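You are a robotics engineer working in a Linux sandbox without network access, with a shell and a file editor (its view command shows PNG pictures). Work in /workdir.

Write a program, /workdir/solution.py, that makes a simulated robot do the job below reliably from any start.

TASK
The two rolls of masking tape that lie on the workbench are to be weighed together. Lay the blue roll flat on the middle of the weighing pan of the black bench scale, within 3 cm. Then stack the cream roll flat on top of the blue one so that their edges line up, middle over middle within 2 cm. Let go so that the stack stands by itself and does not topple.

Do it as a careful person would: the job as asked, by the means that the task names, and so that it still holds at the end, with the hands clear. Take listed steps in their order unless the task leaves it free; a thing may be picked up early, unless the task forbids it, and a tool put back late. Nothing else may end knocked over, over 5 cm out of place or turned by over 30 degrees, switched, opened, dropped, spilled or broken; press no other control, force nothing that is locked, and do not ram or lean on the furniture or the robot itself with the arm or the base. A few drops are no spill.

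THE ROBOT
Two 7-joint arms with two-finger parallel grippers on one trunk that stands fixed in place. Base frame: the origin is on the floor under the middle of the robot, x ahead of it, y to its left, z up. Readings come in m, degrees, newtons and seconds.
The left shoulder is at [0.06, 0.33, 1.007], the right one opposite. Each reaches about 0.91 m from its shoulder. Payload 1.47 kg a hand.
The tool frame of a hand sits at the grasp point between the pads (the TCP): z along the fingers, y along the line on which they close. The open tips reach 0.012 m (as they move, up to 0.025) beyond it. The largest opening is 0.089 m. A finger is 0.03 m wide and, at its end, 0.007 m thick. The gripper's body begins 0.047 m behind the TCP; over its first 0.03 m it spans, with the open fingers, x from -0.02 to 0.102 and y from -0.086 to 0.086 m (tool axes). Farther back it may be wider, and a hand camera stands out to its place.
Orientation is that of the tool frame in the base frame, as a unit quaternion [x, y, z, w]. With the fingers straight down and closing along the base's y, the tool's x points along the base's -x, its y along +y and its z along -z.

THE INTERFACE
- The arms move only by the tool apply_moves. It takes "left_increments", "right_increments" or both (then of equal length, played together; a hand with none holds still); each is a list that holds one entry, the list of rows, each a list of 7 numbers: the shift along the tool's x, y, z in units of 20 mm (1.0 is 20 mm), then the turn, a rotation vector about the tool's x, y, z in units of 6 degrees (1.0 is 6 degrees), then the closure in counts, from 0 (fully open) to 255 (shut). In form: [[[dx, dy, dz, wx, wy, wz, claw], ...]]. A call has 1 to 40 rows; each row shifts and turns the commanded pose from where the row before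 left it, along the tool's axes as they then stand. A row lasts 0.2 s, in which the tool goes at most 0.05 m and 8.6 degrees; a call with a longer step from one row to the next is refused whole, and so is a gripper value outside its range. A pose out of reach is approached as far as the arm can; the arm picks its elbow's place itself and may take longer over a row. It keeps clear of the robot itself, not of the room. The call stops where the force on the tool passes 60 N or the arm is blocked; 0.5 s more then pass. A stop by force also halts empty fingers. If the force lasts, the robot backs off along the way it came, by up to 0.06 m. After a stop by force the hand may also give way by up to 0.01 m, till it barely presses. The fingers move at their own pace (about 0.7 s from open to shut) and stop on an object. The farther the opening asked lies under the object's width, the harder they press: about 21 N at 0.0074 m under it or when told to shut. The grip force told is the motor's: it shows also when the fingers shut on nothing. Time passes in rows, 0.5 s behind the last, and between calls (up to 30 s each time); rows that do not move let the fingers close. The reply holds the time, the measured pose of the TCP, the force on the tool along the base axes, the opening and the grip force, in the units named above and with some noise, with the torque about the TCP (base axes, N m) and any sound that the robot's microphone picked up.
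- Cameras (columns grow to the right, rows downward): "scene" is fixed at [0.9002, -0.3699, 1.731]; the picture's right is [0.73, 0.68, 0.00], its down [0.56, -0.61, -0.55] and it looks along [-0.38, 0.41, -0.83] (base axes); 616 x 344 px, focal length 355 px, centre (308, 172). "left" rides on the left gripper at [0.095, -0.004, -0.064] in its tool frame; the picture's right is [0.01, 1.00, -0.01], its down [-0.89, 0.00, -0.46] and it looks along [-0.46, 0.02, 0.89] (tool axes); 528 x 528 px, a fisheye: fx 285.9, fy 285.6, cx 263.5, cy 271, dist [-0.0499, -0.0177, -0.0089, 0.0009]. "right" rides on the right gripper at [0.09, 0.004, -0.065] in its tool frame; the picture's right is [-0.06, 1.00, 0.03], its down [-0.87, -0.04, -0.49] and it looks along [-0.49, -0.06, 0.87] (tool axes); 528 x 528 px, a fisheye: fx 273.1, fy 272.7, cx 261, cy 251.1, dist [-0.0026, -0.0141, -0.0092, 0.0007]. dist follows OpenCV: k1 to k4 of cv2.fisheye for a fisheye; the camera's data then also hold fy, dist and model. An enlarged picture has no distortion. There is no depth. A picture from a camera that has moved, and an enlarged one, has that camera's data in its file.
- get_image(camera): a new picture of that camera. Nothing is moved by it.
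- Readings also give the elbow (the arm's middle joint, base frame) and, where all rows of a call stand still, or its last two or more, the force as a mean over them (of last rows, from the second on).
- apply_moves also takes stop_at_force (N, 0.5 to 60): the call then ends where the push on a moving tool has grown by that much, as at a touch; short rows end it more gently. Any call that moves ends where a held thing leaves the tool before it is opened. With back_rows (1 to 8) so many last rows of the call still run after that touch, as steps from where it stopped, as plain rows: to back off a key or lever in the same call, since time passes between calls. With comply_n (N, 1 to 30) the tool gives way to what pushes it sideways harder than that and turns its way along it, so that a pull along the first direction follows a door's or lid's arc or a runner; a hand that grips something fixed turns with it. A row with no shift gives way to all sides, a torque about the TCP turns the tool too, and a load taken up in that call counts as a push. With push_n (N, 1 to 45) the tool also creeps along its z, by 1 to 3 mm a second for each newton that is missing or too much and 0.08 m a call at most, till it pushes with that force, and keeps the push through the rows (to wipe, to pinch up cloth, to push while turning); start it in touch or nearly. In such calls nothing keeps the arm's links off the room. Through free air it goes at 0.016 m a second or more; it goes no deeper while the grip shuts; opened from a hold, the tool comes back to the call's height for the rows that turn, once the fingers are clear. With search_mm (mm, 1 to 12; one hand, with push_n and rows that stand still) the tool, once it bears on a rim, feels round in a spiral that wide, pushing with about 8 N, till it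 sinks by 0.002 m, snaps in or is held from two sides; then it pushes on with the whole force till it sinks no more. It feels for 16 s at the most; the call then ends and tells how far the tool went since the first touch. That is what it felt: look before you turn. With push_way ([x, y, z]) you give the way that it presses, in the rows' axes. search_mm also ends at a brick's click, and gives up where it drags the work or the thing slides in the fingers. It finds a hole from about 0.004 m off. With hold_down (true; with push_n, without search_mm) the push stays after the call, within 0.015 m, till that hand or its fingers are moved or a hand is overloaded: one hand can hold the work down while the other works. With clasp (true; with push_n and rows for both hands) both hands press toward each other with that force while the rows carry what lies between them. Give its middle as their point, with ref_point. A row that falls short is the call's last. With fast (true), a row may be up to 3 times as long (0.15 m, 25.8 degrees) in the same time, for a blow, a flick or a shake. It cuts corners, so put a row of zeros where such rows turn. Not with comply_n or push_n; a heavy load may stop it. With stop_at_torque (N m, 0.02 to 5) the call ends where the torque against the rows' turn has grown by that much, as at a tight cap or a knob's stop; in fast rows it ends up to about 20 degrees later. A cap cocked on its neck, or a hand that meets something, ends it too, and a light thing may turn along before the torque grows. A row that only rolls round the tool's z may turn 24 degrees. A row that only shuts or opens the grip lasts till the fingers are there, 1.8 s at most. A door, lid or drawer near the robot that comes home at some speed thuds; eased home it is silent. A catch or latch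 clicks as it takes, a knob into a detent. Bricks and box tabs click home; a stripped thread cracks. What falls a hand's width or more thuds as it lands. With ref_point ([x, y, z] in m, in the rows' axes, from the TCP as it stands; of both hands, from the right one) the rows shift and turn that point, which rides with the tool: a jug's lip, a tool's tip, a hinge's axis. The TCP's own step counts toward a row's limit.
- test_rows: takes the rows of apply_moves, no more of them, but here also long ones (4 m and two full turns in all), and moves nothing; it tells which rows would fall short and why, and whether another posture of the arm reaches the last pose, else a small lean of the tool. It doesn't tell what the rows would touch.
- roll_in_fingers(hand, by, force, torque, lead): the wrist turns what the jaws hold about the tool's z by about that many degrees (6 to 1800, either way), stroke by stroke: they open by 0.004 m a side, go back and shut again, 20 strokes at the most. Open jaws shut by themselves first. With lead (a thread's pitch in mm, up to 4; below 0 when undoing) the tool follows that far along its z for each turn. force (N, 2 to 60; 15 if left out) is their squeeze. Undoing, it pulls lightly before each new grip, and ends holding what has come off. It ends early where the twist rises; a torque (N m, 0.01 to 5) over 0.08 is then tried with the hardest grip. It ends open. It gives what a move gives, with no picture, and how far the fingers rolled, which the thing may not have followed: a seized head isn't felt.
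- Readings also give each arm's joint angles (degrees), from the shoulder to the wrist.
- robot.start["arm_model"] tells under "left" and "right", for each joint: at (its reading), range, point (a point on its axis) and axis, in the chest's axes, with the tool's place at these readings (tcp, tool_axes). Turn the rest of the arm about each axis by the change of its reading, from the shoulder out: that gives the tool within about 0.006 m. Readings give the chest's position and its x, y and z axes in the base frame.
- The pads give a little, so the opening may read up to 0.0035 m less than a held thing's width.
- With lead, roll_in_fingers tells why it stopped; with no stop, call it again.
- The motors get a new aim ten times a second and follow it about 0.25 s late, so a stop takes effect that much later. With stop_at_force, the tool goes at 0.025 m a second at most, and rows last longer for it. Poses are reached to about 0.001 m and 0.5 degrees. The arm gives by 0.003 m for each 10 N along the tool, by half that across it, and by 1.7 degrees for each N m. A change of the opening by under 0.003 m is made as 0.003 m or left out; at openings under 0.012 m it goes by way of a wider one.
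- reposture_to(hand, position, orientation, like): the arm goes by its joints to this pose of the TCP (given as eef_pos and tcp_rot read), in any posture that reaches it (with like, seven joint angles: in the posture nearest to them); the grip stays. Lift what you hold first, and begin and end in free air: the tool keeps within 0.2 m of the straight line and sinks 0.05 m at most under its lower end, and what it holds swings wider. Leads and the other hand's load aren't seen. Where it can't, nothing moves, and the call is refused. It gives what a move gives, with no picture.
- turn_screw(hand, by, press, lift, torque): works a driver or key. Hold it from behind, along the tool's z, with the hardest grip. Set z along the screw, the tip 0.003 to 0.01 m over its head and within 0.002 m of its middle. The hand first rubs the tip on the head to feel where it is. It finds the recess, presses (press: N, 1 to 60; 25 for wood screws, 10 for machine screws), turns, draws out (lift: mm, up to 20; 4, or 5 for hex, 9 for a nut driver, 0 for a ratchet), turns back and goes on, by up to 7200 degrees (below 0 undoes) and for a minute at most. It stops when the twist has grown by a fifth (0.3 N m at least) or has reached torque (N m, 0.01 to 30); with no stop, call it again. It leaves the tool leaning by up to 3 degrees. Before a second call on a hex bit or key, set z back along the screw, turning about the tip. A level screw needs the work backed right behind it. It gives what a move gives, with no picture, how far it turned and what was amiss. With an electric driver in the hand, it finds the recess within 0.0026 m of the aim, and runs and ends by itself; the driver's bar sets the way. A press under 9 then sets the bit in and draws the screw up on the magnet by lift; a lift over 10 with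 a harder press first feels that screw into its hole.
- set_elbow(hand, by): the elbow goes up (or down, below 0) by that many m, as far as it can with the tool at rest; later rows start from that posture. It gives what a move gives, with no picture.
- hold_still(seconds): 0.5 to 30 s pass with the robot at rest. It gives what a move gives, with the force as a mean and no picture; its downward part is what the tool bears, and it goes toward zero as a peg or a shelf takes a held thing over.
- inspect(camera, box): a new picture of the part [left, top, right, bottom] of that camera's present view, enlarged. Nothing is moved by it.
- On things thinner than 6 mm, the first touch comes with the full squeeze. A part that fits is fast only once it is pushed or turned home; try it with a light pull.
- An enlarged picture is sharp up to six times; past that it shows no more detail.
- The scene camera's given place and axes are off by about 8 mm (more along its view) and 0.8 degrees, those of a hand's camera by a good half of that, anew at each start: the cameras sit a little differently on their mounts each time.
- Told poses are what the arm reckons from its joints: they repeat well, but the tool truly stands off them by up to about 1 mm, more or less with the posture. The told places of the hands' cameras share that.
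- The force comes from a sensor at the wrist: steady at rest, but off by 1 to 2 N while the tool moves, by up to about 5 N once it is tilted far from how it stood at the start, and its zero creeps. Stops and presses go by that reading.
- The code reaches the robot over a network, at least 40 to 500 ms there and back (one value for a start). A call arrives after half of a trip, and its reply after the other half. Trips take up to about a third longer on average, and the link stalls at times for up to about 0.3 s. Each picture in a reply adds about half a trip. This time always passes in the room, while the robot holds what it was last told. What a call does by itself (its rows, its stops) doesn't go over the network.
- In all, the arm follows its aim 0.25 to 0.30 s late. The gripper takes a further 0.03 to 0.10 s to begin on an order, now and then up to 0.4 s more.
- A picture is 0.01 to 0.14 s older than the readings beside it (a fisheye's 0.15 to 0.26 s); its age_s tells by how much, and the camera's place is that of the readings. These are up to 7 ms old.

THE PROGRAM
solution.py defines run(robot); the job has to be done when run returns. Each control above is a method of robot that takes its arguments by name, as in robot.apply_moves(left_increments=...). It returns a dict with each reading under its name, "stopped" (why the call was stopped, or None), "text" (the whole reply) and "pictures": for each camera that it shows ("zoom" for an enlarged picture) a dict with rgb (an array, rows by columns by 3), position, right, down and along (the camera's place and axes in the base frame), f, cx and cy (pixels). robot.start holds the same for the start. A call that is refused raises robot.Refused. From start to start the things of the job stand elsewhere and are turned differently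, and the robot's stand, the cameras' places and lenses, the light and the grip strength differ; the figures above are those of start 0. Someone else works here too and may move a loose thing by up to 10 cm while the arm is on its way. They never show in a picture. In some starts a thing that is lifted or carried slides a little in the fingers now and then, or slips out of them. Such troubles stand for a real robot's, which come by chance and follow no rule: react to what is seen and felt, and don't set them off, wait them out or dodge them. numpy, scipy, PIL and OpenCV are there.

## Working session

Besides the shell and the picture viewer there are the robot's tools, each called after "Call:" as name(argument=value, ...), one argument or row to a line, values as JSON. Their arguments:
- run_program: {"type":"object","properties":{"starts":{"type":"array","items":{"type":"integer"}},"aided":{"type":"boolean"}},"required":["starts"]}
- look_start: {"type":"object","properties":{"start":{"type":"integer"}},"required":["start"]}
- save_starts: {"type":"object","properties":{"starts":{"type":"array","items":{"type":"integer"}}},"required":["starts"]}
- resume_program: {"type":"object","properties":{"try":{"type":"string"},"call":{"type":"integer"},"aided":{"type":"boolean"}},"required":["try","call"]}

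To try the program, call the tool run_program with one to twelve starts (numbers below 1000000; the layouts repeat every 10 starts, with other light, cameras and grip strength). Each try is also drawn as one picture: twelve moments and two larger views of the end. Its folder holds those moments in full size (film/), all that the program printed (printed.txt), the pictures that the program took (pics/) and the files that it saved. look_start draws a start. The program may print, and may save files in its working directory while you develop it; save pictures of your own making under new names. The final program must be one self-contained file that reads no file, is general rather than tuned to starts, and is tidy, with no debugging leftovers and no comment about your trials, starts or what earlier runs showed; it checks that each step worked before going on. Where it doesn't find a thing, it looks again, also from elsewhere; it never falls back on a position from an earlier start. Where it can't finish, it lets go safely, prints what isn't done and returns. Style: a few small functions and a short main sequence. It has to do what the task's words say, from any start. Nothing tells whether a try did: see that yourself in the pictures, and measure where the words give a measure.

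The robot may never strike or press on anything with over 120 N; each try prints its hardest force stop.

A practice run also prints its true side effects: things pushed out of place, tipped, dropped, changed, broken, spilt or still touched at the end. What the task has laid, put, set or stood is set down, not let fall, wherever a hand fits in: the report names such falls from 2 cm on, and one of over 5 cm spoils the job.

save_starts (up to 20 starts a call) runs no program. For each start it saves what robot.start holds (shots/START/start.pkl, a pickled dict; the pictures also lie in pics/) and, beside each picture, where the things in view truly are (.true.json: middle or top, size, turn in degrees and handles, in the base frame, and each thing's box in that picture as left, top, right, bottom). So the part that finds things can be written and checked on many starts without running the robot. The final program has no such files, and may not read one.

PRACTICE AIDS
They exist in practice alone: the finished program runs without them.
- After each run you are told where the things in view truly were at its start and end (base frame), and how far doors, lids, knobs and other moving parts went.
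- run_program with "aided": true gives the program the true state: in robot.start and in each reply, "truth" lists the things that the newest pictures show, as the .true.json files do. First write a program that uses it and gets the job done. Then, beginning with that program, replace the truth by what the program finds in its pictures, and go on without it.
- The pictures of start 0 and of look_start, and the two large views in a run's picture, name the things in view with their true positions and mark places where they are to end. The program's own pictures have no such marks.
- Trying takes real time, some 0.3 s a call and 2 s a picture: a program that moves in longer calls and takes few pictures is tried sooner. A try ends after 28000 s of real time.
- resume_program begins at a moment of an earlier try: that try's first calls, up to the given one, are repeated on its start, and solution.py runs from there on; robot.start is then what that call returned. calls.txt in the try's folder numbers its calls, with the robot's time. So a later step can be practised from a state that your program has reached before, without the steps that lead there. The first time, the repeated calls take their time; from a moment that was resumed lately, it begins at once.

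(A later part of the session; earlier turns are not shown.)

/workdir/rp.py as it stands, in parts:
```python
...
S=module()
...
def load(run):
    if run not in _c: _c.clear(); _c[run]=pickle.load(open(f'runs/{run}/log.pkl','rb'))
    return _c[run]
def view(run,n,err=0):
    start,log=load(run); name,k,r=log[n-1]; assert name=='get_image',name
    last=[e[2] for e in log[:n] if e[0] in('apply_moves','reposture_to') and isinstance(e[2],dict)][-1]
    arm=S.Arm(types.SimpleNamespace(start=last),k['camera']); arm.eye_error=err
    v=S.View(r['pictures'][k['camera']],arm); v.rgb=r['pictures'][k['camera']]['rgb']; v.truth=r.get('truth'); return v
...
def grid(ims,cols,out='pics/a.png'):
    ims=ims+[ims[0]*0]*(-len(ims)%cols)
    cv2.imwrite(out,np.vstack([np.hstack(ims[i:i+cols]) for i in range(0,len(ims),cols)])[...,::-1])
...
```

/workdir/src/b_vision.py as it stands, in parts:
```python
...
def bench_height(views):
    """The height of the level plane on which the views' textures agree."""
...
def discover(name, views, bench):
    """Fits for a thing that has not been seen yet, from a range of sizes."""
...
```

View /workdir/pics/a.png

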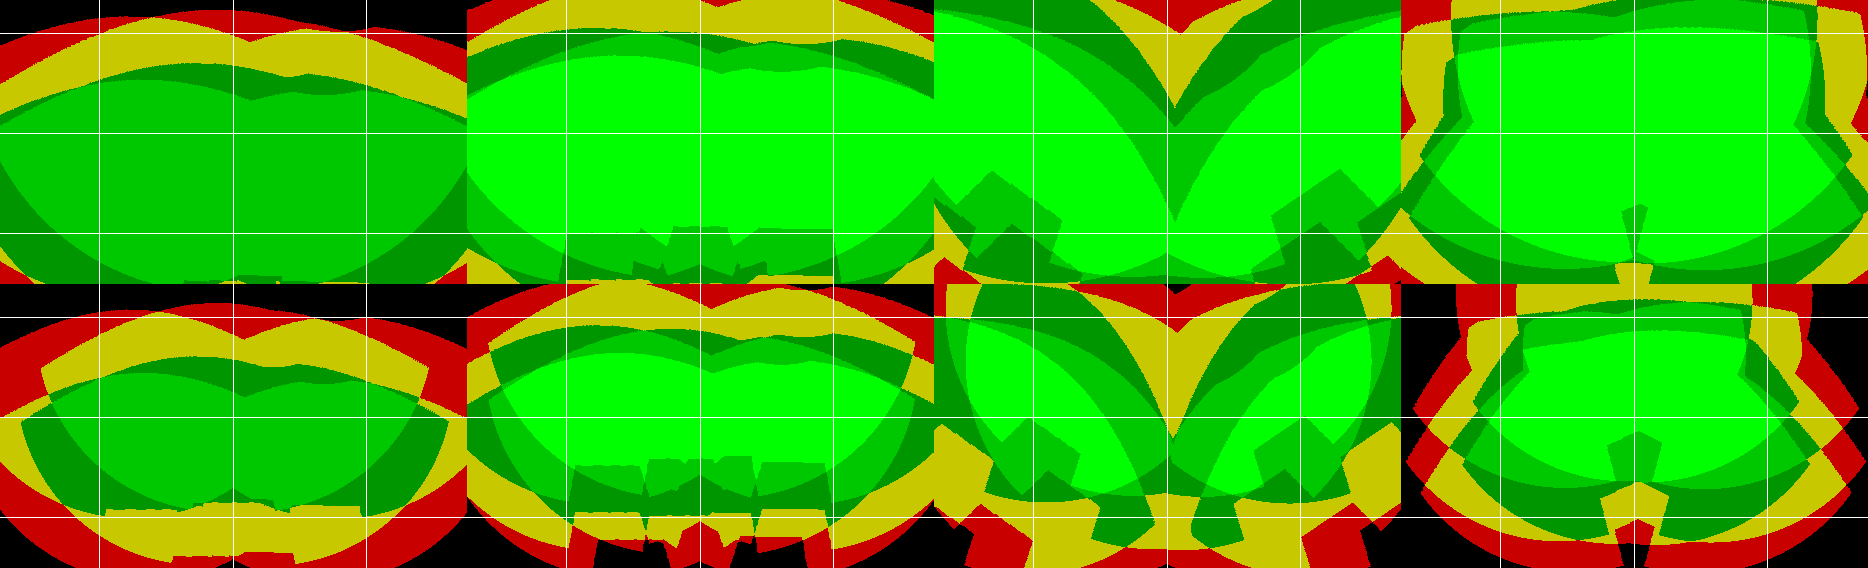

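```bash
cd /workdir && cat src/a_head.py src/b_vision.py
```

```text
"""Weigh two rolls of tape together: the blue one on the middle of the scale's pan, the cream one on it.

The hand cameras find the bench, the scale and the rolls. A roll is taken by its wall, carried low
and set down by touch; where no hand reaches both it and its goal, it is passed on by way of a bare
spot on the bench. Each step is looked at afterwards, and what is seen decides the next one.
"""
from collections import namedtuple
from itertools import combinations

import cv2
import numpy as np
from scipy import ndimage
from scipy.spatial.transform import Rotation

UP = np.array([0.0, 0.0, 1.0])
FLAT = np.array([1.0, 1.0, 0.0])
AREA = np.array([[0.1, -0.7], [0.95, 0.7]])  # corners of what the arms can work on
CELL = 0.003                                 # grid step of the maps of that area
SHADES = ("light", "blue", "cream")

OPEN, SHUT = 100, 255  # closure of the fingers
TIPS = 0.0223          # how far the fingertips reach beyond the TCP when OPEN
TRAVEL = 1.29          # height at which an empty hand passes over the bench
STAND_OFF = 0.05       # how far short of a grasp the hand stops to look
CLEARANCE = 0.016      # kept under a carried roll
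TOUCH = 4              # newtons that count as a touch
TURNS = (40, 10, 80, 130)  # outward turns of the wrist to work with, the handiest first

Pose = namedtuple("Pose", "pos rot")
Fit = namedtuple("Fit", "thing share evidence")
Hold = namedtuple("Hold", "cost spin pose")


class Setback(Exception):
    """A step did not work out."""


def norm(vectors):
    return np.linalg.norm(vectors, axis=-1)


def unit(vectors):
    return vectors / (norm(vectors)[..., None] + 1e-12)


def about(axis, degrees):
    return Rotation.from_euler(axis, degrees, degrees=True)


def stepped(pose, x=0.0, z=0.0):
    """A tool pose, shifted along its own axes."""
    return Pose(pose.pos + pose.rot.apply([x, 0, z]), pose.rot)


def at_height(pose, height):
    return Pose(pose.pos * FLAT + height * UP, pose.rot)


# ---------------------------------------------------------------- things

class Thing:
    """A shape placed by nine values: position, rotation vector and three sizes."""

    def __init__(self, shade, values):
        self.shade, self.values = shade, np.array(values, float)
        self.pos, self.size = self.values[:3], self.values[6:]
        self.rot = Rotation.from_rotvec(self.values[3:6])
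        self.axis = self.rot.apply(UP)

    def changed(self, by):
        return type(self)(self.shade, self.values + np.pad(by, (0, 9 - len(by))))

    def placed(self, pos, turn=(0, 0, 0)):
        return type(self)(self.shade, [*pos, *turn, *self.size])

    def local(self, points):
        return (points - self.pos) @ self.rot.as_matrix()

    def outline(self):
        """Points on the edges and the directions in which the shade falls there (base frame)."""
        points, outward = self.edges()
        return self.pos + self.rot.apply(points), self.rot.apply(outward)


class Roll(Thing):
    """A roll of tape, placed by the middle of its top. Sizes: mean radius, wall, height."""

    RING = np.array([[np.cos(a), np.sin(a), 0] for a in np.radians(np.arange(0, 360, 6))])
    SHIFTED = np.array([0.02, 0.02, 0.0015, 0.002, 0.002, 0, 0, 0.0003, 0.0002])
    TUMBLED = np.array([0.02, 0.02, 0.02, 0.2, 0.2, 0, 0, 0.0002, 0.0001])
    UNKNOWN = np.array([0.02, 0.02, 0.003, 0.005, 0.005, 0, 0.004, 0.003, 0])

    def edges(self):
        radius, wall, height = self.size
        outer, inner = self.RING * (radius + wall / 2), self.RING * (radius - wall / 2)
        return np.vstack([outer, outer - height * UP, inner]), np.vstack([self.RING, self.RING, -self.RING])

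    def shows(self, eye, contrast):
        """The hole, the far rim and the near foot; the near rim instead where shadow hides a cream side."""
        top, foot, _ = contrast.reshape(3, -1)
        by_foot = (self.RING @ self.local(eye) > self.rim) & ((foot > top) | (self.shade == "blue"))
        return np.concatenate([~by_foot, by_foot, np.ones_like(by_foot)])

    def plausible(self):
        return 0.2 < self.size[1] / self.size[0] < 0.6

    def gap(self, points):
        """How far points lie from the roll, seen from above."""
        return norm((points - self.pos) * FLAT) - self.rim

    def resting(self, point):
        return self.placed(point + self.size[2] * UP)

    def carried(self, start, end):
        """The roll after the hand that holds it has gone from one pose to another."""
        turn = end.rot * start.rot.inv()
        return self.placed(end.pos + turn.apply(self.pos - start.pos), np.cross(UP, turn.apply(self.axis)))

    def hand_for(self, pose, target, spin=0):
        """Where a hand goes from this pose if the roll goes to the target, spun about its axis."""
        turn = target.rot * about("z", spin) * self.rot.inv()
        return Pose(target.pos + turn.apply(pose.pos - self.pos), turn * pose.rot)

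    def grasp(self, side, lean):
        """A pose with the open fingers astride the wall and their tips just above its foot."""
        rot = self.rot * about("y", 180 - lean)
        tips = self.foot + self.rot.apply([0, side * 0.82 * self.rim, 0.007 + 0.012 * np.sin(np.radians(lean))])
        return stepped(Pose(tips, rot), z=-TIPS)

    def lies_on(self, base, within):
        offset = self.foot - base.pos
        return norm(offset * FLAT) < within and abs(offset[2]) < 0.014 and self.tilt < 6

    @property
    def rim(self):
        return self.size[0] + self.size[1] / 2

    @property
    def foot(self):
        return self.pos - self.size[2] * self.axis

    @property
    def tilt(self):
        return np.degrees(np.arccos(min(self.axis[2], 1.0)))


class Scale(Thing):
    """The scale, placed by the middle of its pan, x away from the display. Sizes: length, width, height."""

    # Display, tare sign and maker's name: middle and half size, in lengths and widths of the scale.
    MARKS = (((-0.472, 0, 0), (0.058, 0.178, 0), 12), ((-0.472, -0.328, 0), (0.018, 0.014, 0), 2),
             ((0.332, 0, 0), (0.016, 0.128, 0), 5))
    BODY = np.array([-0.082, 0, 0])
    SHIFTED = np.array([0.02, 0.02, 0.003, 0, 0, 0.05, 0, 0, 0])
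    UNKNOWN = np.array([0.02, 0.02, 0.003, 0, 0, 0.1, 0.02, 0.015, 0])

    def edges(self):
        sides = np.array([[1, 0, 0], [-1, 0, 0], [0, 1, 0], [0, -1, 0]], float)
        found = [((middle + half * (side + along * side[[1, 0, 2]])) * self.size, side)
                 for middle, half, count in self.MARKS for side in sides
                 for along in np.linspace(-1, 1, (count if side[0] else count // 2) + 2)[1:-1]]
        return tuple(np.array(part) for part in zip(*found))

    def shows(self, eye, contrast):
        return True

    def plausible(self):
        return 0.6 < self.size[1] / self.size[0] < 0.95

    def gap(self, points):
        """How far points lie from the scale's body, seen from above."""
        beyond = np.abs(self.local(points) - self.BODY * self.size) - self.size / 2
        return norm(beyond.clip(0) * FLAT) + beyond[..., :2].max(-1).clip(None, 0)

    @property
    def tare(self):
        return self.pos + self.rot.apply(self.MARKS[1][0] * self.size)


# ---------------------------------------------------------------- seeing

class View:
    """A hand camera's picture as layers of shade, blank where the hand or the lens's rim hides the room."""

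    def __init__(self, picture, arm):
        self.eye = picture["position"] + arm.eye_error * UP
        self.axes = np.array([picture["right"], picture["down"], picture["along"]])
        self.focal = np.array([picture["f"], picture["fy"]])
        self.centre = np.array([picture["cx"], picture["cy"]])
        self.angles = np.linspace(0, 1.25, 250)
        self.radii = self.angles * np.polyval([*picture["dist"][::-1], 1], self.angles ** 2)
        self.rays = self.pixel_rays(picture["rgb"].shape[:2])
        colour = np.log(picture["rgb"].astype(np.float32) + 12)
        colour[arm.hides(picture["position"], self.rays) | (self.rays @ self.axes[2] < np.cos(1.03))] = np.nan
        red, green, blue = np.moveaxis(colour - np.nanmedian(colour[::4, ::4], (0, 1)), -1, 0)
        self.layers = dict(zip(SHADES, (green, blue - red, red - (blue - red - 0.2).clip(0))))

    def pixel_rays(self, shape):
        offsets = (np.dstack(np.indices(shape)[::-1]) - self.centre) / self.focal
        angle = np.interp(norm(offsets), self.radii, self.angles)[..., None]
        return np.dstack([np.sin(angle) * unit(offsets), np.cos(angle)]) @ self.axes

    def sample(self, shade, points):
        """The shade seen towards a 2-D array of points; NaN where they are hidden."""
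        rays = (points - self.eye) @ self.axes.T
        radius = np.interp(np.arctan2(norm(rays[..., :2]), rays[..., 2]), self.angles, self.radii)
        pixels = self.centre + self.focal * radius[..., None] * unit(rays[..., :2])
        return cv2.remap(self.layers[shade], pixels.astype(np.float32), None, cv2.INTER_LINEAR, borderValue=np.nan)

    def blank(self, roll):
        """Hide a roll, so that its edges are not taken for those of what lies behind it."""
        eye, rays = roll.local(self.eye), self.rays @ roll.rot.as_matrix()
        slope = rays[..., :2] / rays[..., 2:].clip(None, -1e-3)
        radii = [norm(eye[:2] + slope * (z - eye[2])) for z in np.linspace(0, -roll.size[2], 4)]
        hit = (np.min(radii, 0) < roll.rim + 0.003) & (np.max(radii, 0) > roll.rim - roll.size[1] - 0.004)
        for layer in self.layers.values():
            layer[hit] = np.nan


def plane(height, step=CELL, area=AREA):
    x, y = np.meshgrid(*(np.arange(low, high, step) for low, high in area.T), indexing="ij")
    return np.dstack([x, y, np.full_like(x, height)])


def smooth(image, sigma):
    """Blur that leaves out blank cells."""
    known = np.isfinite(image).astype(np.float32)
    total, weight = (cv2.GaussianBlur(part, (0, 0), sigma) for part in (np.nan_to_num(image), known))
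    return np.where(known, total / (weight + 1e-6), np.nan)


def grain(view, points):
    """The fine texture that a view shows on a plane, at even contrast."""
    light = view.sample("light", points)
    detail = smooth(light, 0.7) - smooth(light, 3)
    return np.nan_to_num(detail / np.sqrt(smooth(detail ** 2, 3) + 1e-5))


def bench_height(views):
    """The height of the level plane on which the views' textures agree."""
    def agreement(height):
        points = plane(height, 0.004, AREA * [1, 0.7])
        return sum((a * b).mean() for a, b in combinations([grain(view, points) for view in views], 2))
    rough = max(np.arange(0.7, 1.1, 0.008), key=agreement)
    return max(rough + np.arange(-0.006, 0.007, 0.002), key=agreement)


def bare_bench(views, height):
    """Cells where two views of one camera show the same texture in the bench's own shade."""
    points = plane(height)
    grains = [grain(view, points) for view in views]
    shades = [np.dstack([smooth(view.sample(shade, points), 1.5) for shade in SHADES[:2]]) for view in views]
    bare = np.zeros(points.shape[:2], bool)
    for i, j in combinations(range(len(views)), 2):
        same = smooth(grains[i] * grains[j], 4) > 0.35
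        if same.any():
            plain = [np.abs(shades[k] - np.nanmedian(shades[k][same], 0)) < (0.4, 0.1) for k in (i, j)]
            bare |= same & np.all(plain, (0, -1))
    return bare


def find_edges(thing, view, reach):
    """For each outline point: the plane through the eye and the edge nearby, whether that edge is clear,
    and whether the point is in sight."""
    points, outward = thing.outline()
    steps = np.arange(-reach - 0.0015, reach + 0.0016, 0.0005)
    profile = view.sample(thing.shade, points[:, None] + steps[:, None] * outward[:, None])
    fall = sum(profile[:, k:k - 6] - profile[:, 6 - k:len(steps) - k] for k in range(3)) / 2
    in_sight = np.isfinite(fall[:, fall.shape[1] // 2])
    fall = np.nan_to_num(fall) * (profile[:, :-6] > 0.1) * np.exp(-0.5 * (steps[3:-3] / reach) ** 2)
    shown = thing.shows(view.eye, fall.max(1) + 1e-6 * in_sight)
    edge = points + steps[3 + fall.argmax(1), None] * outward
    normals = unit(np.cross(edge - view.eye, np.cross(thing.axis, outward)))
    clear = fall.max(1) > 0.025 / max(norm(thing.pos - view.eye), 0.22)
    return normals, shown & clear, shown & in_sight


def fit(guess, views, spread, enough=55, reaches=(0.012, 0.012, 0.008)):
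    """Draw a thing's outline onto the edges in the views, each value free by about its spread.
    The share tells how many of the outline points in sight, taken as at least enough, lie on an edge."""
    thing, change = guess, np.zeros(9)
    eyes = np.array([view.eye for view in views])[:, None]
    for reach in (*reaches, 0.005, 0.005):
        normals, clear, in_sight = map(np.array, zip(*(find_edges(thing, view, reach) for view in views)))
        points = thing.outline()[0]
        sharpness = 1 / (0.0007 + 0.0014 * norm(points - eyes))
        weights = normals * sharpness[..., None]
        slopes = [(thing.changed(0.01 * step).outline()[0] - points) / 0.01 for step in np.diag(spread)]
        jacobian = np.einsum("vpk,jpk->vpj", weights, slopes)[clear]
        misses = np.sum(weights * (points - eyes), -1)[clear] - jacobian @ change
        for width in (1000 * reach, 500 * reach, 250 * reach):
            trust = jacobian.T / (1 + ((misses + jacobian @ change) / width) ** 2)
            change = -np.linalg.solve(trust @ jacobian + np.eye(9), trust @ misses)
        thing = guess.changed(spread * change)
    hits = (np.abs(misses + jacobian @ change) < 1.5) & in_sight[clear] & thing.plausible()
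    return Fit(thing, hits.sum() / max(in_sight.sum(), enough), sharpness[clear] @ hits)


def search(shapes, views):
    """Slide shapes of one height over the whole area; returns the best few, each at its best place."""
    margin = 45
    points = plane(shapes[0].pos[2], area=AREA + np.array([[-margin], [margin]]) * CELL)
    slopes = [np.dstack(np.gradient(smooth(view.sample(shapes[0].shade, points), 1))) for view in views]
    field = sum(np.nan_to_num(slope / np.hypot(norm(slope), 0.06)[..., None]) for slope in slopes)
    found = []
    for shape in shapes:
        edge, outward = shape.outline()
        on_top = edge[:, 2] > shape.pos[2] - 1e-6
        cells = np.rint((edge - shape.pos)[on_top, :2] / CELL).astype(int) + margin
        kernel = np.zeros((2 * margin + 1, 2 * margin + 1, 2), np.float32)
        np.add.at(kernel, tuple(cells.clip(0, 2 * margin).T), -outward[on_top, :2])
        _, score, _, (j, i) = cv2.minMaxLoc(cv2.matchTemplate(field.astype(np.float32), kernel, cv2.TM_CCORR))
        found.append((score, shape.changed(points[i + margin, j + margin] - shape.pos)))
    ranked = [shape for _, shape in sorted(found, key=lambda entry: -entry[0])]
    return [a for i, a in enumerate(ranked) if all(norm(a.pos - b.pos) > 0.02 for b in ranked[:i])][:4]


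def discover(name, views, bench):
    """Fits for a thing that has not been seen yet, from a range of sizes."""
    if name == "scale":
        shapes = [Scale("light", [0, 0, bench + 0.018, 0, 0, yaw, 0.22 * k, 0.17 * k, 0.018])
                  for k in (0.85, 0.95, 1.05, 1.15) for yaw in np.radians(range(-176, 180, 8))]
    else:
        shapes = [Roll(name, [0, 0, bench + 0.025, 0, 0, 0, radius, 0.38 * radius, 0.5 * radius])
                  for radius in np.arange(0.037, 0.06, 0.003)]
    return [fit(guess, views, guess.UNKNOWN) for guess in search(shapes, views)]


def refits(thing, views, bench):
    """Fits for a known thing, the likeliest first: in its place, shifted, or (a roll) tumbled onto something."""
    yield fit(thing, views, thing.SHIFTED, enough=18, reaches=[0.005])
    yield fit(thing, views, thing.SHIFTED, enough=18)
    if isinstance(thing, Scale):
        turned = [thing.changed([0, 0, 0, 0, 0, yaw]) for yaw in np.radians(range(-64, 65, 8))]
        yield from (fit(guess, views, thing.SHIFTED) for guess in search(turned, views))
        return
    yield fit(thing, views, thing.TUMBLED)
    places = [search([thing.resting((bench + lift) * UP)], views)[0] for lift in (0, 0.02, 0.04)]
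    yield from (fit(place, views, thing.SHIFTED) for place in places)
    for turn in ((0, 0, 0), (0.35, 0, 0), (-0.35, 0, 0), (0, 0.35, 0), (0, -0.35, 0)):
        yield from (fit(thing.placed(place.pos, turn), views, thing.TUMBLED) for place in places)


def find_again(thing, views, bench):
    """A known thing as the views show it, or None. A less likely fit has to be clearly better."""
    best = Fit(None, 0.55, 0)
    for found in refits(thing, views, bench):
        if found.share > best.share + 0.05:
            best = found
        if best.share > 0.88:
            break
    return best.thing
```

```bash
cd /workdir && cat src/c_arm.py src/d_bench.py
```

```text
# ---------------------------------------------------------------- the arms

class Arm:
    """One arm with its hand and camera."""

    POSTURE = [20, -27, -28, 83, -15, 120, -143]  # elbow up, with room for the wrist to turn outward
    FINGERTIPS = np.array([[x, y, TIPS] for x in (-0.012, 0.012) for y in (-0.034, 0.034)])
    HAND = np.vstack([FINGERTIPS, [[x, sign * y, -0.04] for x, y in ((-0.03, 0.09), (0.05, 0.08), (0.12, 0.03))
                                   for sign in (-1, 1)]])

    def __init__(self, robot, name):
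        self.robot, self.name = robot, name
        self.side = 1 if name == "left" else -1
        self.shoulder = np.array([0.06, 0.33 * self.side, 1.007])
        self.claw, self.eye_error = SHUT, 0.0
        self.read(robot.start)

    def read(self, reply):
        self.pose = Pose(np.array(reply[f"{self.name}_eef_pos"]), Rotation.from_quat(reply[f"{self.name}_tcp_rot"]))
        self.width = reply[f"{self.name}_width"]
        self.holding = self.claw == SHUT and self.width > 0.01
        return reply["stopped"]

    def within_reach(self, pose):
        """The pose, drawn towards the shoulder or pushed away from it as far as the arm needs."""
        offset, along = (pose.pos - self.shoulder) * FLAT, pose.rot.apply(UP)
        wrist = pose.pos - 0.247 * along - 0.076 * unit(offset - (offset @ along) * along) - self.shoulder
        spare = np.sqrt(max(0.625 ** 2 - wrist[2] ** 2, 0.02)) - norm(wrist * FLAT)
        return Pose(pose.pos + unit(offset) * min(spare, max(0.23 - norm(offset), 0)), pose.rot)

    def strain(self, pose, liked_turn):
        """A small cost for the wrist's turn in a pose; infinite where the arm cannot work in it."""
        ahead, offset = pose.rot.apply([-1, 0, 0]), pose.pos - self.shoulder
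        turn = self.side * np.degrees(np.arctan2(ahead[1], ahead[0]) - np.arctan2(offset[1], offset[0])) % 360
        above = stepped(pose, z=-STAND_OFF)
        possible = 5 < turn < 165 and np.allclose(self.within_reach(above).pos, above.pos)
        return abs(turn - liked_turn) / 10000 if possible else np.inf

    def rows(self, poses, step):
        """Rows that lead straight from pose to pose, and a last one to come to rest."""
        rows = []
        for start, end in zip([self.pose, *poses], poses):
            shift, turn = start.rot.inv().apply(end.pos - start.pos), (start.rot.inv() * end.rot).as_rotvec()
            count = int(max(norm(shift), norm(turn) / 3.5) / step) + 1
            rows += [[*Rotation.from_rotvec(-turn * i / count).apply(shift) / count / 0.02,
                      *np.degrees(turn) / count / 6] for i in range(count)]
        return [[*map(float, row), self.claw] for row in rows + [[0] * 6]]

    def reaches(self, poses):
        reply = self.robot.test_rows(**{f"{self.name}_increments": [self.rows(poses, 0.08)[:40]]})
        return "every row is in reach" in reply["text"]

    def play(self, poses, step, **options):
        """Go through the poses; returns why the arm stopped early, or None."""
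        rows = self.rows(poses, step)
        for first in range(0, len(rows), 40):
            part = {f"{self.name}_increments": [rows[first:first + 40]]}
            stopped = self.read(self.robot.apply_moves(**part, **options))
            if stopped:
                return stopped
        return None

    def move(self, *poses):
        stopped = self.play(poses, 0.025 if self.holding else 0.035)
        if stopped or norm(self.pose.pos - poses[-1].pos) > 0.015:
            raise Setback(f"the {self.name} hand stopped short ({stopped or 'out of reach'})")

    def feel(self, pose):
        """Go slowly towards a pose; tells whether something was touched on the way."""
        return self.play([pose], 0.003, stop_at_force=TOUCH) is not None

    def grip(self, claw):
        self.claw = claw
        self.play([self.pose], 0.01)

    def let_go(self):
        """Lower what the hand holds until it rests on something, then open."""
        if self.holding:
            self.feel(at_height(self.pose, self.pose.pos[2] - 0.1))
        self.grip(OPEN)

    def over(self, pose, height=TRAVEL):
        return self.within_reach(at_height(pose, height))

    def park(self):
        """Rise, and go aside to where the hand is clear of the work and of the other arm."""
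        home = Pose(np.array([0.3, 0.48 * self.side, TRAVEL]), about("yz", [180, 50 * self.side]))
        self.claw = SHUT
        self.move(self.over(self.pose))
        try:
            self.read(self.robot.reposture_to(hand=self.name, position=home.pos.tolist(),
                                              orientation=home.rot.as_quat().tolist(), like=self.POSTURE))
        except self.robot.Refused:
            self.move(home)

    def hides(self, eye, rays):
        """Which rays of the hand's camera meet the gripper's body or its fingers."""
        axes = self.pose.rot.as_matrix()
        eye, rays = (eye - self.pose.pos) @ axes, rays @ axes
        hidden = rays[..., 2] < 0.38
        for x in (-0.015, 0, 0.015):
            point = eye + rays * (x - eye[0]) / rays[..., :1].clip(None, -1e-6)
            aside = np.abs(point[..., 1]) - self.width / 2
            hidden |= (aside > -0.006) & (point[..., 2] < np.where(aside < 0.02, 0.032, -0.015))
        return hidden

    def look(self, pose=None):
        if pose:
            self.move(self.within_reach(pose))
        return View(self.robot.get_image(camera=self.name)["pictures"][self.name], self)


# ---------------------------------------------------------------- the bench

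def look_up(chart, points):
    cells = np.moveaxis((points[..., :2] - AREA[0]) / CELL, -1, 0)
    return ndimage.map_coordinates(chart, cells, order=1, mode="nearest")


class Bench:
    """What is known of the bench: its height, its bare parts, and the things of the job by name."""

    def __init__(self, arms):
        self.arms, self.height = arms, None
        self.things, self.missing = {}, {"blue", "cream", "scale"}
        self.bare = np.zeros(plane(0).shape[:2], bool)
        self.setbacks = 0
        self.support = self.room = None  # how far it is to the end of the bare bench, and to clutter

    def others(self, name):
        return [thing for key, thing in self.things.items() if key != name]

    def observe(self, views, names):
        """Find known things again, from the top down; those that the views don't show go missing."""
        for name in sorted(names, key=lambda key: -self.things[key].pos[2]):
            thing = find_again(self.things[name], views, self.height)
            if thing is None:
                self.missing.add(name)
                continue
            self.things[name] = thing
            self.missing.discard(name)
            for view in views if isinstance(thing, Roll) else ():
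                view.blank(thing)

    def take_stock(self, tours):
        """Learn the bench and the missing things from each hand's views of the whole area."""
        heights = [bench_height(views) for views in tours]
        self.height = self.height or np.mean(heights)
        for arm, views, height in zip(self.arms, tours, heights):
            if not self.things:
                arm.eye_error += self.height - height
            for view in views:
                view.eye[2] += self.height - height
            self.bare |= bare_bench(views, self.height)
            self.observe(views, self.missing & set(self.things))
        for name in self.missing - set(self.things):
            fits = [found for views in tours for found in discover(name, views, self.height) if found.share > 0.7]
            if fits:
                self.things[name] = max(fits, key=lambda found: found.evidence * found.share ** 2).thing
                self.missing.discard(name)
        self.chart()

    def chart(self):
        """Map the clutter: whatever on the bench is neither bare nor a thing of the job."""
        for thing in self.things.values():
            self.bare |= thing.gap(plane(self.height)) < 0.025
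        parts, _ = ndimage.label(ndimage.uniform_filter(self.bare.astype(float), 9) > 0.4)
        free = ndimage.grey_closing(parts == np.bincount(parts[parts > 0], minlength=1).argmax(), 6)
        hull = cv2.convexHull(cv2.findNonZero(free.astype(np.uint8)))
        edge = ndimage.maximum_filter(cv2.fillConvexPoly(np.ones(free.shape, np.uint8), hull, 0), 31) > 0
        self.support, self.room = (ndimage.distance_transform_edt(cells, CELL) for cells in (free, free | edge))

    def correct_heights(self, arm, name, height):
        """Replace seen heights by the one at which the fingertips felt the bench beside a roll."""
        error = height - self.things[name].foot[2]
        arm.eye_error += error
        for key, thing in self.things.items():
            self.things[key] = thing.changed((error if key == name else height - self.height) * UP)
        self.height = height

    def crowding(self, points, margin, name):
        """How far points come within a margin of clutter, the tare button or a thing but the named one."""
        gaps = [np.where(points[..., 2] < thing.pos[2] + 0.003, thing.gap(points), 1) for thing in self.others(name)]
        gaps.append(norm(points - self.things["scale"].tare) - 0.012)
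        return (margin - look_up(self.room, points)).clip(0) + 4 * (margin - np.min(gaps, 0)).clip(0, margin)

    def bare_spot(self, name):
        """A place near the scale where a roll lies safely and either hand can take it."""
        points, rim = plane(self.height, 0.01).reshape(-1, 3), self.things[name].rim
        cost = self.crowding(points, rim + 0.05, name) + 0.1 * norm(points - self.things["scale"].pos)
        cost += sum(3 * (abs(norm((points - arm.shoulder) * FLAT) - 0.49) - 0.15).clip(0) for arm in self.arms)
        return points[np.argmin(cost + 100 * (rim + 0.015 - look_up(self.support, points)).clip(0))]

    def way(self, name, goal):
        """Points for the foot of a carried roll: round the clutter, and just above the other things."""
        roll = self.things[name]
        line = (goal - roll.foot) * FLAT
        part = np.linspace(0, 1, int(norm(line) / 0.02) + 2)[:, None]
        ways = []
        for bow in (0, 0.4, -0.4, 0.8, -0.8, 1.4, -1.4):
            points = roll.foot + part * line + bow * part * (1 - part) * np.cross(UP, line)
            tops = [np.where(thing.gap(points) < roll.rim + 0.03, thing.pos[2], 0) for thing in self.others(name)]
            points[:, 2] = np.max(tops, 0).clip(self.height + roll.size[2]) + CLEARANCE
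            overhang = (0.03 - look_up(self.support, points)).clip(0)
            ways.append((np.mean(self.crowding(points, roll.rim + 0.01, name) + 10 * overhang) + 0.01 * bow ** 2, points))
        return min(ways, key=lambda way: way[0])[1]
```

```bash
cd /workdir && cat src/e_steps.py src/z_dev.py build.sh notes.sh rp.py t3.py
```

```text
# ---------------------------------------------------------------- the steps

def survey(bench):
    """Look over the bench with both hands until no thing is missing, from other places each time."""
    rounds = ((0, ((0.36, 0.3), (0.55, 0.26), (0.5, 0.1), (0.34, 0.04))),
              (35, ((0.5, 0.48), (0.55, 0.3), (0.42, 0.14), (0.32, 0.36))),
              (-25, ((0.53, 0.14), (0.42, 0.0), (0.28, -0.02), (0.3, 0.15))))
    for yaw, places in rounds:
        if not bench.missing:
            return
        tours = []
        for arm in bench.arms:
            rot = about("yz", [165, yaw * arm.side])
            tours.append([arm.look(Pose(np.array([x, y * arm.side, TRAVEL]), rot)) for x, y in places])
            arm.park()
        bench.take_stock(tours)
    if bench.missing:
        raise Setback("not found: " + ", ".join(sorted(bench.missing)))


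def blue_in_place(bench):
    return bench.things["blue"].lies_on(bench.things["scale"], 0.018)


def next_step(bench):
    """The roll to move next and the thing to lay it on (None: a bare spot); None when all is done."""
    blue, cream, scale = (bench.things[name] for name in ("blue", "cream", "scale"))
    if blue_in_place(bench):
        return None if cream.lies_on(blue, 0.01) else ("cream", "blue")
    covers = cream.gap(blue.pos) < blue.rim and cream.pos[2] > blue.pos[2] + 0.008
    return ("cream", None) if covers or cream.gap(scale.pos) < blue.rim + 0.005 else ("blue", "scale")


def holds(bench, arm, name, pose, target, turn):
    """The ways for an arm that holds a roll as in this pose to hold it at the target, the best first."""
    found = []
    for spin in range(-180, 180, 10):
        end = bench.things[name].hand_for(pose, target, spin)
        crowding = bench.crowding(end.pos + end.rot.apply(arm.HAND), 0.02, name).sum()
        found.append(Hold(arm.strain(end, turn) + crowding + arm.holding * abs(spin) / 20000, spin, end))
    return sorted(hold for hold in found if hold.cost < np.inf)


def approach(bench, arm, grasp):
    return [arm.over(grasp), arm.over(grasp, bench.height + 0.18), stepped(grasp, z=-STAND_OFF)]


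def choose_grasp(bench, name, base):
    """An arm and its grasp: upright and in the clear if possible, and by an arm that also reaches the base."""
    roll, spot, turn = bench.things[name], bench.bare_spot(name), TURNS[bench.setbacks // 2 % len(TURNS)]
    target = roll.resting(bench.things[base].pos if base else spot)
    relay = 0.15 if norm(spot - roll.foot) > 0.03 else 10
    options = []
    for arm in bench.arms:
        for lean in (0, 12, 20, 28):
            grasp = roll.grasp(arm.side, lean)
            extra = lean / 60 + (0 if holds(bench, arm, name, grasp, target, turn) else relay)
            options += [(hold.cost + extra, arm, hold.pose) for hold in holds(bench, arm, name, grasp, roll, turn)]
    for _, arm, grasp in sorted(options, key=lambda option: option[0]):
        if arm.reaches([*approach(bench, arm, grasp), grasp]):
            return arm, grasp
    raise Setback(f"no hand reaches the {name} roll")


def line_up(bench, arm, name, grasp):
    """From just short of the grasp, correct it until the roll is seen where it is expected."""
    for _ in range(4):
        expected = bench.things[name]
        bench.observe([arm.look(stepped(grasp, z=-STAND_OFF))], [name])
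        shift = norm(bench.things[name].pos - expected.pos)
        if name in bench.missing or shift > 0.03:
            break
        grasp = expected.hand_for(grasp, bench.things[name])
        if shift < 0.003:
            return grasp
    raise Setback(f"the {name} roll is not where it was")


def pick(bench, arm, name, grasp):
    """Take a roll by its wall. Where it lies on the bench itself, the fingertips feel for that first."""
    arm.grip(OPEN)
    arm.move(*approach(bench, arm, grasp))
    grasp = line_up(bench, arm, name, grasp)
    roll = bench.things[name]
    on_bench = roll.tilt < 4 and all(thing.gap(roll.pos) > 0.01 for thing in bench.others(name))
    touched = arm.feel(stepped(grasp, z=0.035 * on_bench))
    lowest = (arm.pose.pos + arm.pose.rot.apply(arm.FINGERTIPS))[:, 2].min()
    if touched:
        arm.move(stepped(arm.pose, z=-0.006))
    arm.grip(SHUT)
    if not 0.012 < arm.width < 0.03:
        raise Setback(f"the fingers did not close on the wall of the {name} roll")
    if touched and on_bench:
        bench.correct_heights(arm, name, lowest)
    bear(bench, arm, name, [stepped(arm.pose, z=-0.04)])
    look_at_load(bench, arm, name)


def bear(bench, arm, name, poses):
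    """Move a hand with a roll in it."""
    start = arm.pose
    arm.move(*poses)
    if not arm.holding:
        raise Setback(f"the {name} roll slipped out of the fingers")
    bench.things[name] = bench.things[name].carried(start, arm.pose)


def look_at_load(bench, arm, name, *also):
    """See how a roll sits in the fingers now, and where other things are in the same picture."""
    bench.observe([arm.look()], {name, *also})
    roll = bench.things[name]
    if name in bench.missing or np.hypot(roll.gap(arm.pose.pos) + 0.01, roll.local(arm.pose.pos)[2]) > 0.035:
        raise Setback(f"the {name} roll is not seen in the fingers")


def carry(bench, arm, name, goal, turn=TURNS[0]):
    """Bring a held roll level to just above a point; False, without moving, if the arm cannot."""
    roll, way = bench.things[name], bench.way(name, goal)
    for hold in holds(bench, arm, name, arm.pose, roll.resting(goal), turn):
        poses = [arm.within_reach(roll.hand_for(arm.pose, roll.resting(point), spin))
                 for point, spin in zip(way, np.linspace(0, hold.spin, len(way)))]
        if arm.reaches(poses):
            bear(bench, arm, name, poses)
            return True
    return False


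def bring_over(bench, arm, name, base):
    """Carry a roll over its base until a picture shows them lined up; False where that cannot be done."""
    for turn in np.repeat(TURNS, 3):
        if base == "blue" and not blue_in_place(bench) or not carry(bench, arm, name, bench.things[base].pos, turn):
            break
        look_at_load(bench, arm, name, base, "scale")
        if base not in bench.missing and norm((bench.things[name].foot - bench.things[base].pos) * FLAT) < 0.003:
            return True
    return False


def inspect(bench, arm, name):
    """Draw the empty hand back, and see how the roll and the things near the hand lie now."""
    start = arm.pose
    near = {key for key, thing in bench.things.items() if thing.gap(start.pos) < 0.06}
    views = [arm.look(stepped(start, x, -rise)) for x, rise in ((0, STAND_OFF), (0.05, 0.08), (0.04, 0.15))]
    bench.observe(views, near | {name})


def transfer(bench, name, base):
    """Try once to lay a roll on its base. However that goes, the hand ends empty and parked."""
    arm, grasp = choose_grasp(bench, name, base)
    try:
        pick(bench, arm, name, grasp)
        if not (base and bring_over(bench, arm, name, base)):
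            carry(bench, arm, name, bench.bare_spot(name))
    except (Setback, arm.robot.Refused) as trouble:
        bench.setbacks += 1
        print(f"Looking again: {trouble}.")
    arm.let_go()
    inspect(bench, arm, name)
    arm.park()


def run(robot):
    bench = Bench([Arm(robot, "left"), Arm(robot, "right")])
    step = None
    try:
        for arm in sorted(bench.arms, key=lambda arm: -arm.pose.pos[2]):
            arm.park()
        for _ in range(20):
            survey(bench)
            step = next_step(bench)
            if step is None:
                print("Done: the blue roll lies on the middle of the pan, the cream roll on it.")
                return
            transfer(bench, *step)
        raise Setback("too many attempts")
    except (Setback, robot.Refused) as trouble:
        undone = "" if step == ("cream", "blue") else "laying the blue roll on the pan and "
        print(f"Not done: {undone}stacking the cream roll on the blue one ({trouble}).")


# ---------------------------------------------------------------- development recorder
_run = run


def run(robot):
    import pickle, time, traceback
    log, notes = [], open("notes.txt", "w")
    state = dict(truth=robot.start.get("truth"), time=0)

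    def note(*a):
        print(f"[{len(log):3} t={state['time']:5.1f}]", *a, file=notes, flush=True)

    def true_of(name):
        T = state["truth"] or []
        if name == "scale":
            p = [t for t in T if t["name"] == "bench scale pan"]
            return (np.array(p[0]["top"]), 0) if p else None
        r = [t for t in T if t["name"] == "masking tape"]
        return (np.array(r[name == "cream"]["centre"]), r[name == "cream"]["tilt"]) if len(r) == 2 else None

    def show(bench, names):
        out = []
        for n in sorted(names):
            if n in bench.missing:
                out.append(n + " MISSING"); continue
            t, tt = bench.things[n], true_of(n)
            c = t.pos if n == "scale" else (t.pos + t.foot) / 2
            out.append(f"{n} {np.round(c, 3)}" + (f" tilt {t.tilt:.0f}" if n != "scale" else "")
                       + (f" err {np.rint(1000 * (c - tt[0])).astype(int)} tt {tt[1]}" if tt else ""))
        return " | ".join(out)

    class Rec:
        start, Refused = robot.start, robot.Refused

        def __getattr__(self, name):
            def call(**k):
                try:
                    r = getattr(robot, name)(**k)
                except robot.Refused as e:
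                    log.append((name, k, str(e))); note("REFUSED", name, e); raise
                log.append((name, k, r))
                state["time"] = r.get("time", state["time"])
                if name == "get_image":
                    state["truth"] = r.get("truth")
                if name == "test_rows" and "every row" not in r["text"]:
                    note("test_rows", r["text"][:200])
                if r.get("stopped") or "stop_at_force" in k:
                    h = "left" if "left_increments" in k else "right"
                    note("stopped", h, r["stopped"], r[h + "_eef_pos"], r[h + "_contact_force"], r[h + "_width"])
                return r
            return call

    def wrap(owner, name, after):
        old = owner[name] if isinstance(owner, dict) else getattr(owner, name)

        def new(*a, **k):
            r = old(*a, **k); after(r, *a); return r
        owner.__setitem__(name, new) if isinstance(owner, dict) else setattr(owner, name, new)

    G, shares = globals(), []
    wrap(G, "fit", lambda r, *a: shares.append(f"{r.thing.shade[0]}{100 * r.share:.0f}"))

    def seen(r, b, views, names):
        if names:
            note("observe", len(views), show(b, names), " ".join(shares)); shares.clear()

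    def stock(r, b, tours):
        note("stock", round(b.height, 3), show(b, ("blue", "cream", "scale")), " ".join(shares),
             [np.round(1000 * t.size, 1).tolist() for _, t in sorted(b.things.items())]); shares.clear()
        cv2.imwrite("map.png", np.dstack([b.bare * 255, (b.support > 0) * 160, (b.room > 0) * 120]).astype(np.uint8))
    wrap(Bench, "observe", seen)
    cases, vi, ob = [], View.__init__, Bench.observe

    def init(v, p, a):
        vi(v, p, a); v.n = len(log); v.z = p["position"][2]

    def observe(b, views, names):
        if names:
            cases.append(dict(views=[(v.n, v.eye[2] - v.z) for v in views], names=sorted(names), height=b.height,
                              things={k: (t.shade, t.values.copy()) for k, t in b.things.items()}))
        return ob(b, views, names)
    View.__init__, Bench.observe = init, observe
    wrap(Bench, "take_stock", stock)
    wrap(Bench, "correct_heights", lambda r, b, arm, n, h: note("bench", round(b.height, 4), arm.name, "eye", round(arm.eye_error, 4)))
    wrap(G, "choose_grasp", lambda r, b, n, base: note("== GRASP", n, "->", base, r[0].name, np.round(r[1].pos, 3), np.round((r[1].rot * about("y", 180)).as_euler("ZYX", degrees=True))))
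    wrap(G, "carry", lambda r, b, arm, n, goal, *_: note("carry", n, np.round(goal, 3), r, np.round((arm.pose.rot * about("y", 180)).as_euler("ZYX", degrees=True)), arm.width))
    exec(HOOK, {**G, **locals()})
    try:
        _run(Rec())
        note("END cpu", round(time.process_time(), 1))
    except Exception:
        note(traceback.format_exc()); raise
    finally:
        pickle.dump((robot.start, log), open("log.pkl", "wb"))
        pickle.dump(cases, open("cases.pkl", "wb"))
#!/bin/bash
# build.sh final | dev [hookfile]
cd /workdir
cat src/a_head.py src/b_vision.py src/c_arm.py src/d_bench.py src/e_steps.py > solution.py
if [ "$1" = dev ]; then cat src/z_dev.py >> solution.py; python3 -c "import sys;print('\nHOOK =',repr(open(sys.argv[1]).read() if len(sys.argv)>1 else ''))" $2 >> solution.py; fi
python3 -c "import solution" && wc -l solution.py
#!/bin/bash
for d in "$@"; do echo "### $d"; sed -e 's/stopped in row [0-9]* ([a-z]* hand): //' -e 's/; the commanded pose is now the measured one//' -e 's/the force on the tool changed by as much as was asked/TOUCH/' -e 's/; the commanded pose now lies.*tool got//' -e 's/  */ /g' runs/$d/notes.txt | cut -c1-${W:-260}; done
"""Replay a recorded run offline; collects every observe() call."""
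import pickle,types,sys,numpy as np,cv2,copy
np.set_printoptions(precision=1,suppress=True,linewidth=200)
def module(d='src'):
    S=types.ModuleType('S'); exec(''.join(open(f'{d}/{f}.py').read() for f in ('a_head','b_vision','c_arm','d_bench','e_steps')),S.__dict__); return S
S=module()
_c={}
def load(run):
    if run not in _c: _c.clear(); _c[run]=pickle.load(open(f'runs/{run}/log.pkl','rb'))
    return _c[run]
def view(run,n,err=0):
    start,log=load(run); name,k,r=log[n-1]; assert name=='get_image',name
    last=[e[2] for e in log[:n] if e[0] in('apply_moves','reposture_to') and isinstance(e[2],dict)][-1]
    arm=S.Arm(types.SimpleNamespace(start=last),k['camera']); arm.eye_error=err
    v=S.View(r['pictures'][k['camera']],arm); v.rgb=r['pictures'][k['camera']]['rgb']; v.truth=r.get('truth'); return v
def pix(v,p):
    r=(p-v.eye)@v.axes.T; rad=np.interp(np.arctan2(S.norm(r[:,:2]),r[:,2]),v.angles,v.radii)
    return v.centre+v.focal*rad[:,None]*S.unit(r[:,:2])
def layer(v,s,lo=-0.3,hi=1.2):
    return np.dstack([np.nan_to_num((v.layers[s]-lo)/(hi-lo)*255).clip(0,255).astype(np.uint8)]*3)
def grid(ims,cols,out='pics/a.png'):
    ims=ims+[ims[0]*0]*(-len(ims)%cols)
    cv2.imwrite(out,np.vstack([np.hstack(ims[i:i+cols]) for i in range(0,len(ims),cols)])[...,::-1])
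def cases(run): return pickle.load(open(f'runs/{run}/cases.pkl','rb'))
def setup(run,c):
    if isinstance(c,int): c=[k for k in cases(run) if k['views'][-1][0]==c][0]
    b=S.Bench([]); b.height=c['height']; b.missing=set()
    b.things={k:(S.Scale if k=='scale' else S.Roll)(*t) for k,t in c['things'].items()}
    return b,[view(run,n,e) for n,e in c['views']],c['names']
def true_of(v,name):
    T=v.truth or []
    if name=='scale':
        p=[t for t in T if t['name']=='bench scale pan']; return (np.array(p[0]['top']),0) if p else None
    r=[t for t in T if t['name']=='masking tape']
    return (np.array(r[name=='cream']['centre']),r[name=='cream']['tilt']) if len(r)==2 else None
def draw(v,t,k=2,base=None):
    im=(v.rgb if base is None else base).copy(); m=np.isnan(v.layers['light']); im[m]=im[m]*0.6+np.array([60,0,0])
    im=cv2.resize(im,None,fx=k,fy=k)
    _,clear,sight=S.find_edges(t,v,0.005)[:3]
    for u,c,s in zip(pix(v,t.outline()[0]),clear,sight):
        if s or c: cv2.circle(im,tuple(np.rint((u+.5)*k-.5).astype(int)),2,(0,255,0) if c and s else (255,255,0) if c else (255,0,255),-1)
    return im
"""t3.py [-a] run... : re-run the observe() corpus with the present code; prints the doubtful ones."""
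from rp import *
import rp,time
allv='-a' in sys.argv; runs=[a.replace('runs/','') for a in sys.argv[1:] if a[0]!='-']
sh=[]; f0=S.fit
def f(*a,**k):
    r=f0(*a,**k); sh.append(r); return r
S.fit=f; tot=0
for run in runs:
    for c in cases(run):
        if len(c['views'])>3: continue
        b,V,names=setup(run,c); sh.clear(); b.observe(V,names)
        for n in names:
            tot+=1; t=b.things[n]; mine=[r for r in sh if r.thing.shade==t.shade]; tt=true_of(V[-1],n)
            best=[r.share for r in mine if r.thing is t] or [0]
            e=1000*((t.pos if n=='scale' else (t.pos+t.foot)/2)-tt[0]) if tt else np.zeros(3)
            dt=(t.tilt-(tt[1] if tt else 0)) if n!='scale' else 0
            if allv or best[0]<0.85 or abs(e).max()>9 or abs(dt)>2.5:
                print(run,c['views'][-1][0],len(V),n,'MISSING' if n in b.missing else f'{best[0]:.2f} {np.rint(e).astype(int)} dtilt {dt:.0f}',' '.join(f'{100*r.share:.0f}' for r in mine[:8]))
print(tot,'fits')
```

```bash
cd /workdir && cat > t4.py <<'EOF'
from rp import *
run='006_start22'
start,log=load(run)
ns=[i+1 for i,e in enumerate(log) if e[0]=='get_image'][:8]
V=[view(run,n) for n in ns]
print([ (t['name'],t.get('top'),t.get('size'),t.get('turn')) for t in start['truth'] if 'scale' in t['name']])
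for tour in (V[:4],V[4:]):
    h=S.bench_height(tour); print('h',h)
    for f in S.discover('scale',tour,h):
        print(np.round(1000*f.thing.values), round(f.share,2), round(f.evidence))
grid([v.rgb for v in V],4)
EOF
python3 t4.py
```

```text
[('bench scale pan', [0.346, 0.28, 0.849], [0.137, 0.132], None), ('bench scale', None, [0.16, 0.207, 0.017], None), ('bench scale tare button', None, None, None)]
h 0.8440000000000001
[  332.    94.   863.     0.     0. -3031.   205.   208.    18.] 0.0 0
[ 568. -187.  861.    0.    0. 2087.  198.  168.   18.] 0.4 53241
[ 504.   58.  865.    0.    0. -422.  177.  166.   18.] 0.42 64801
[  359.    73.   864.     0.     0. -2301.   176.   189.    18.] 0.0 0
h 0.8360000000000001
[ 617. -607.  864.    0.    0.  415.  207.  186.   18.] 0.54 73291
[  905.   147.   855.     0.     0. -2569.   237.   224.    18.] 0.73 84649
[ 579. -190.  850.    0.    0. 1985.  185.  148.   18.] 0.58 86382
[ 619. -610.  864.    0.    0.  416.  208.  206.   18.] 0.0 0
```

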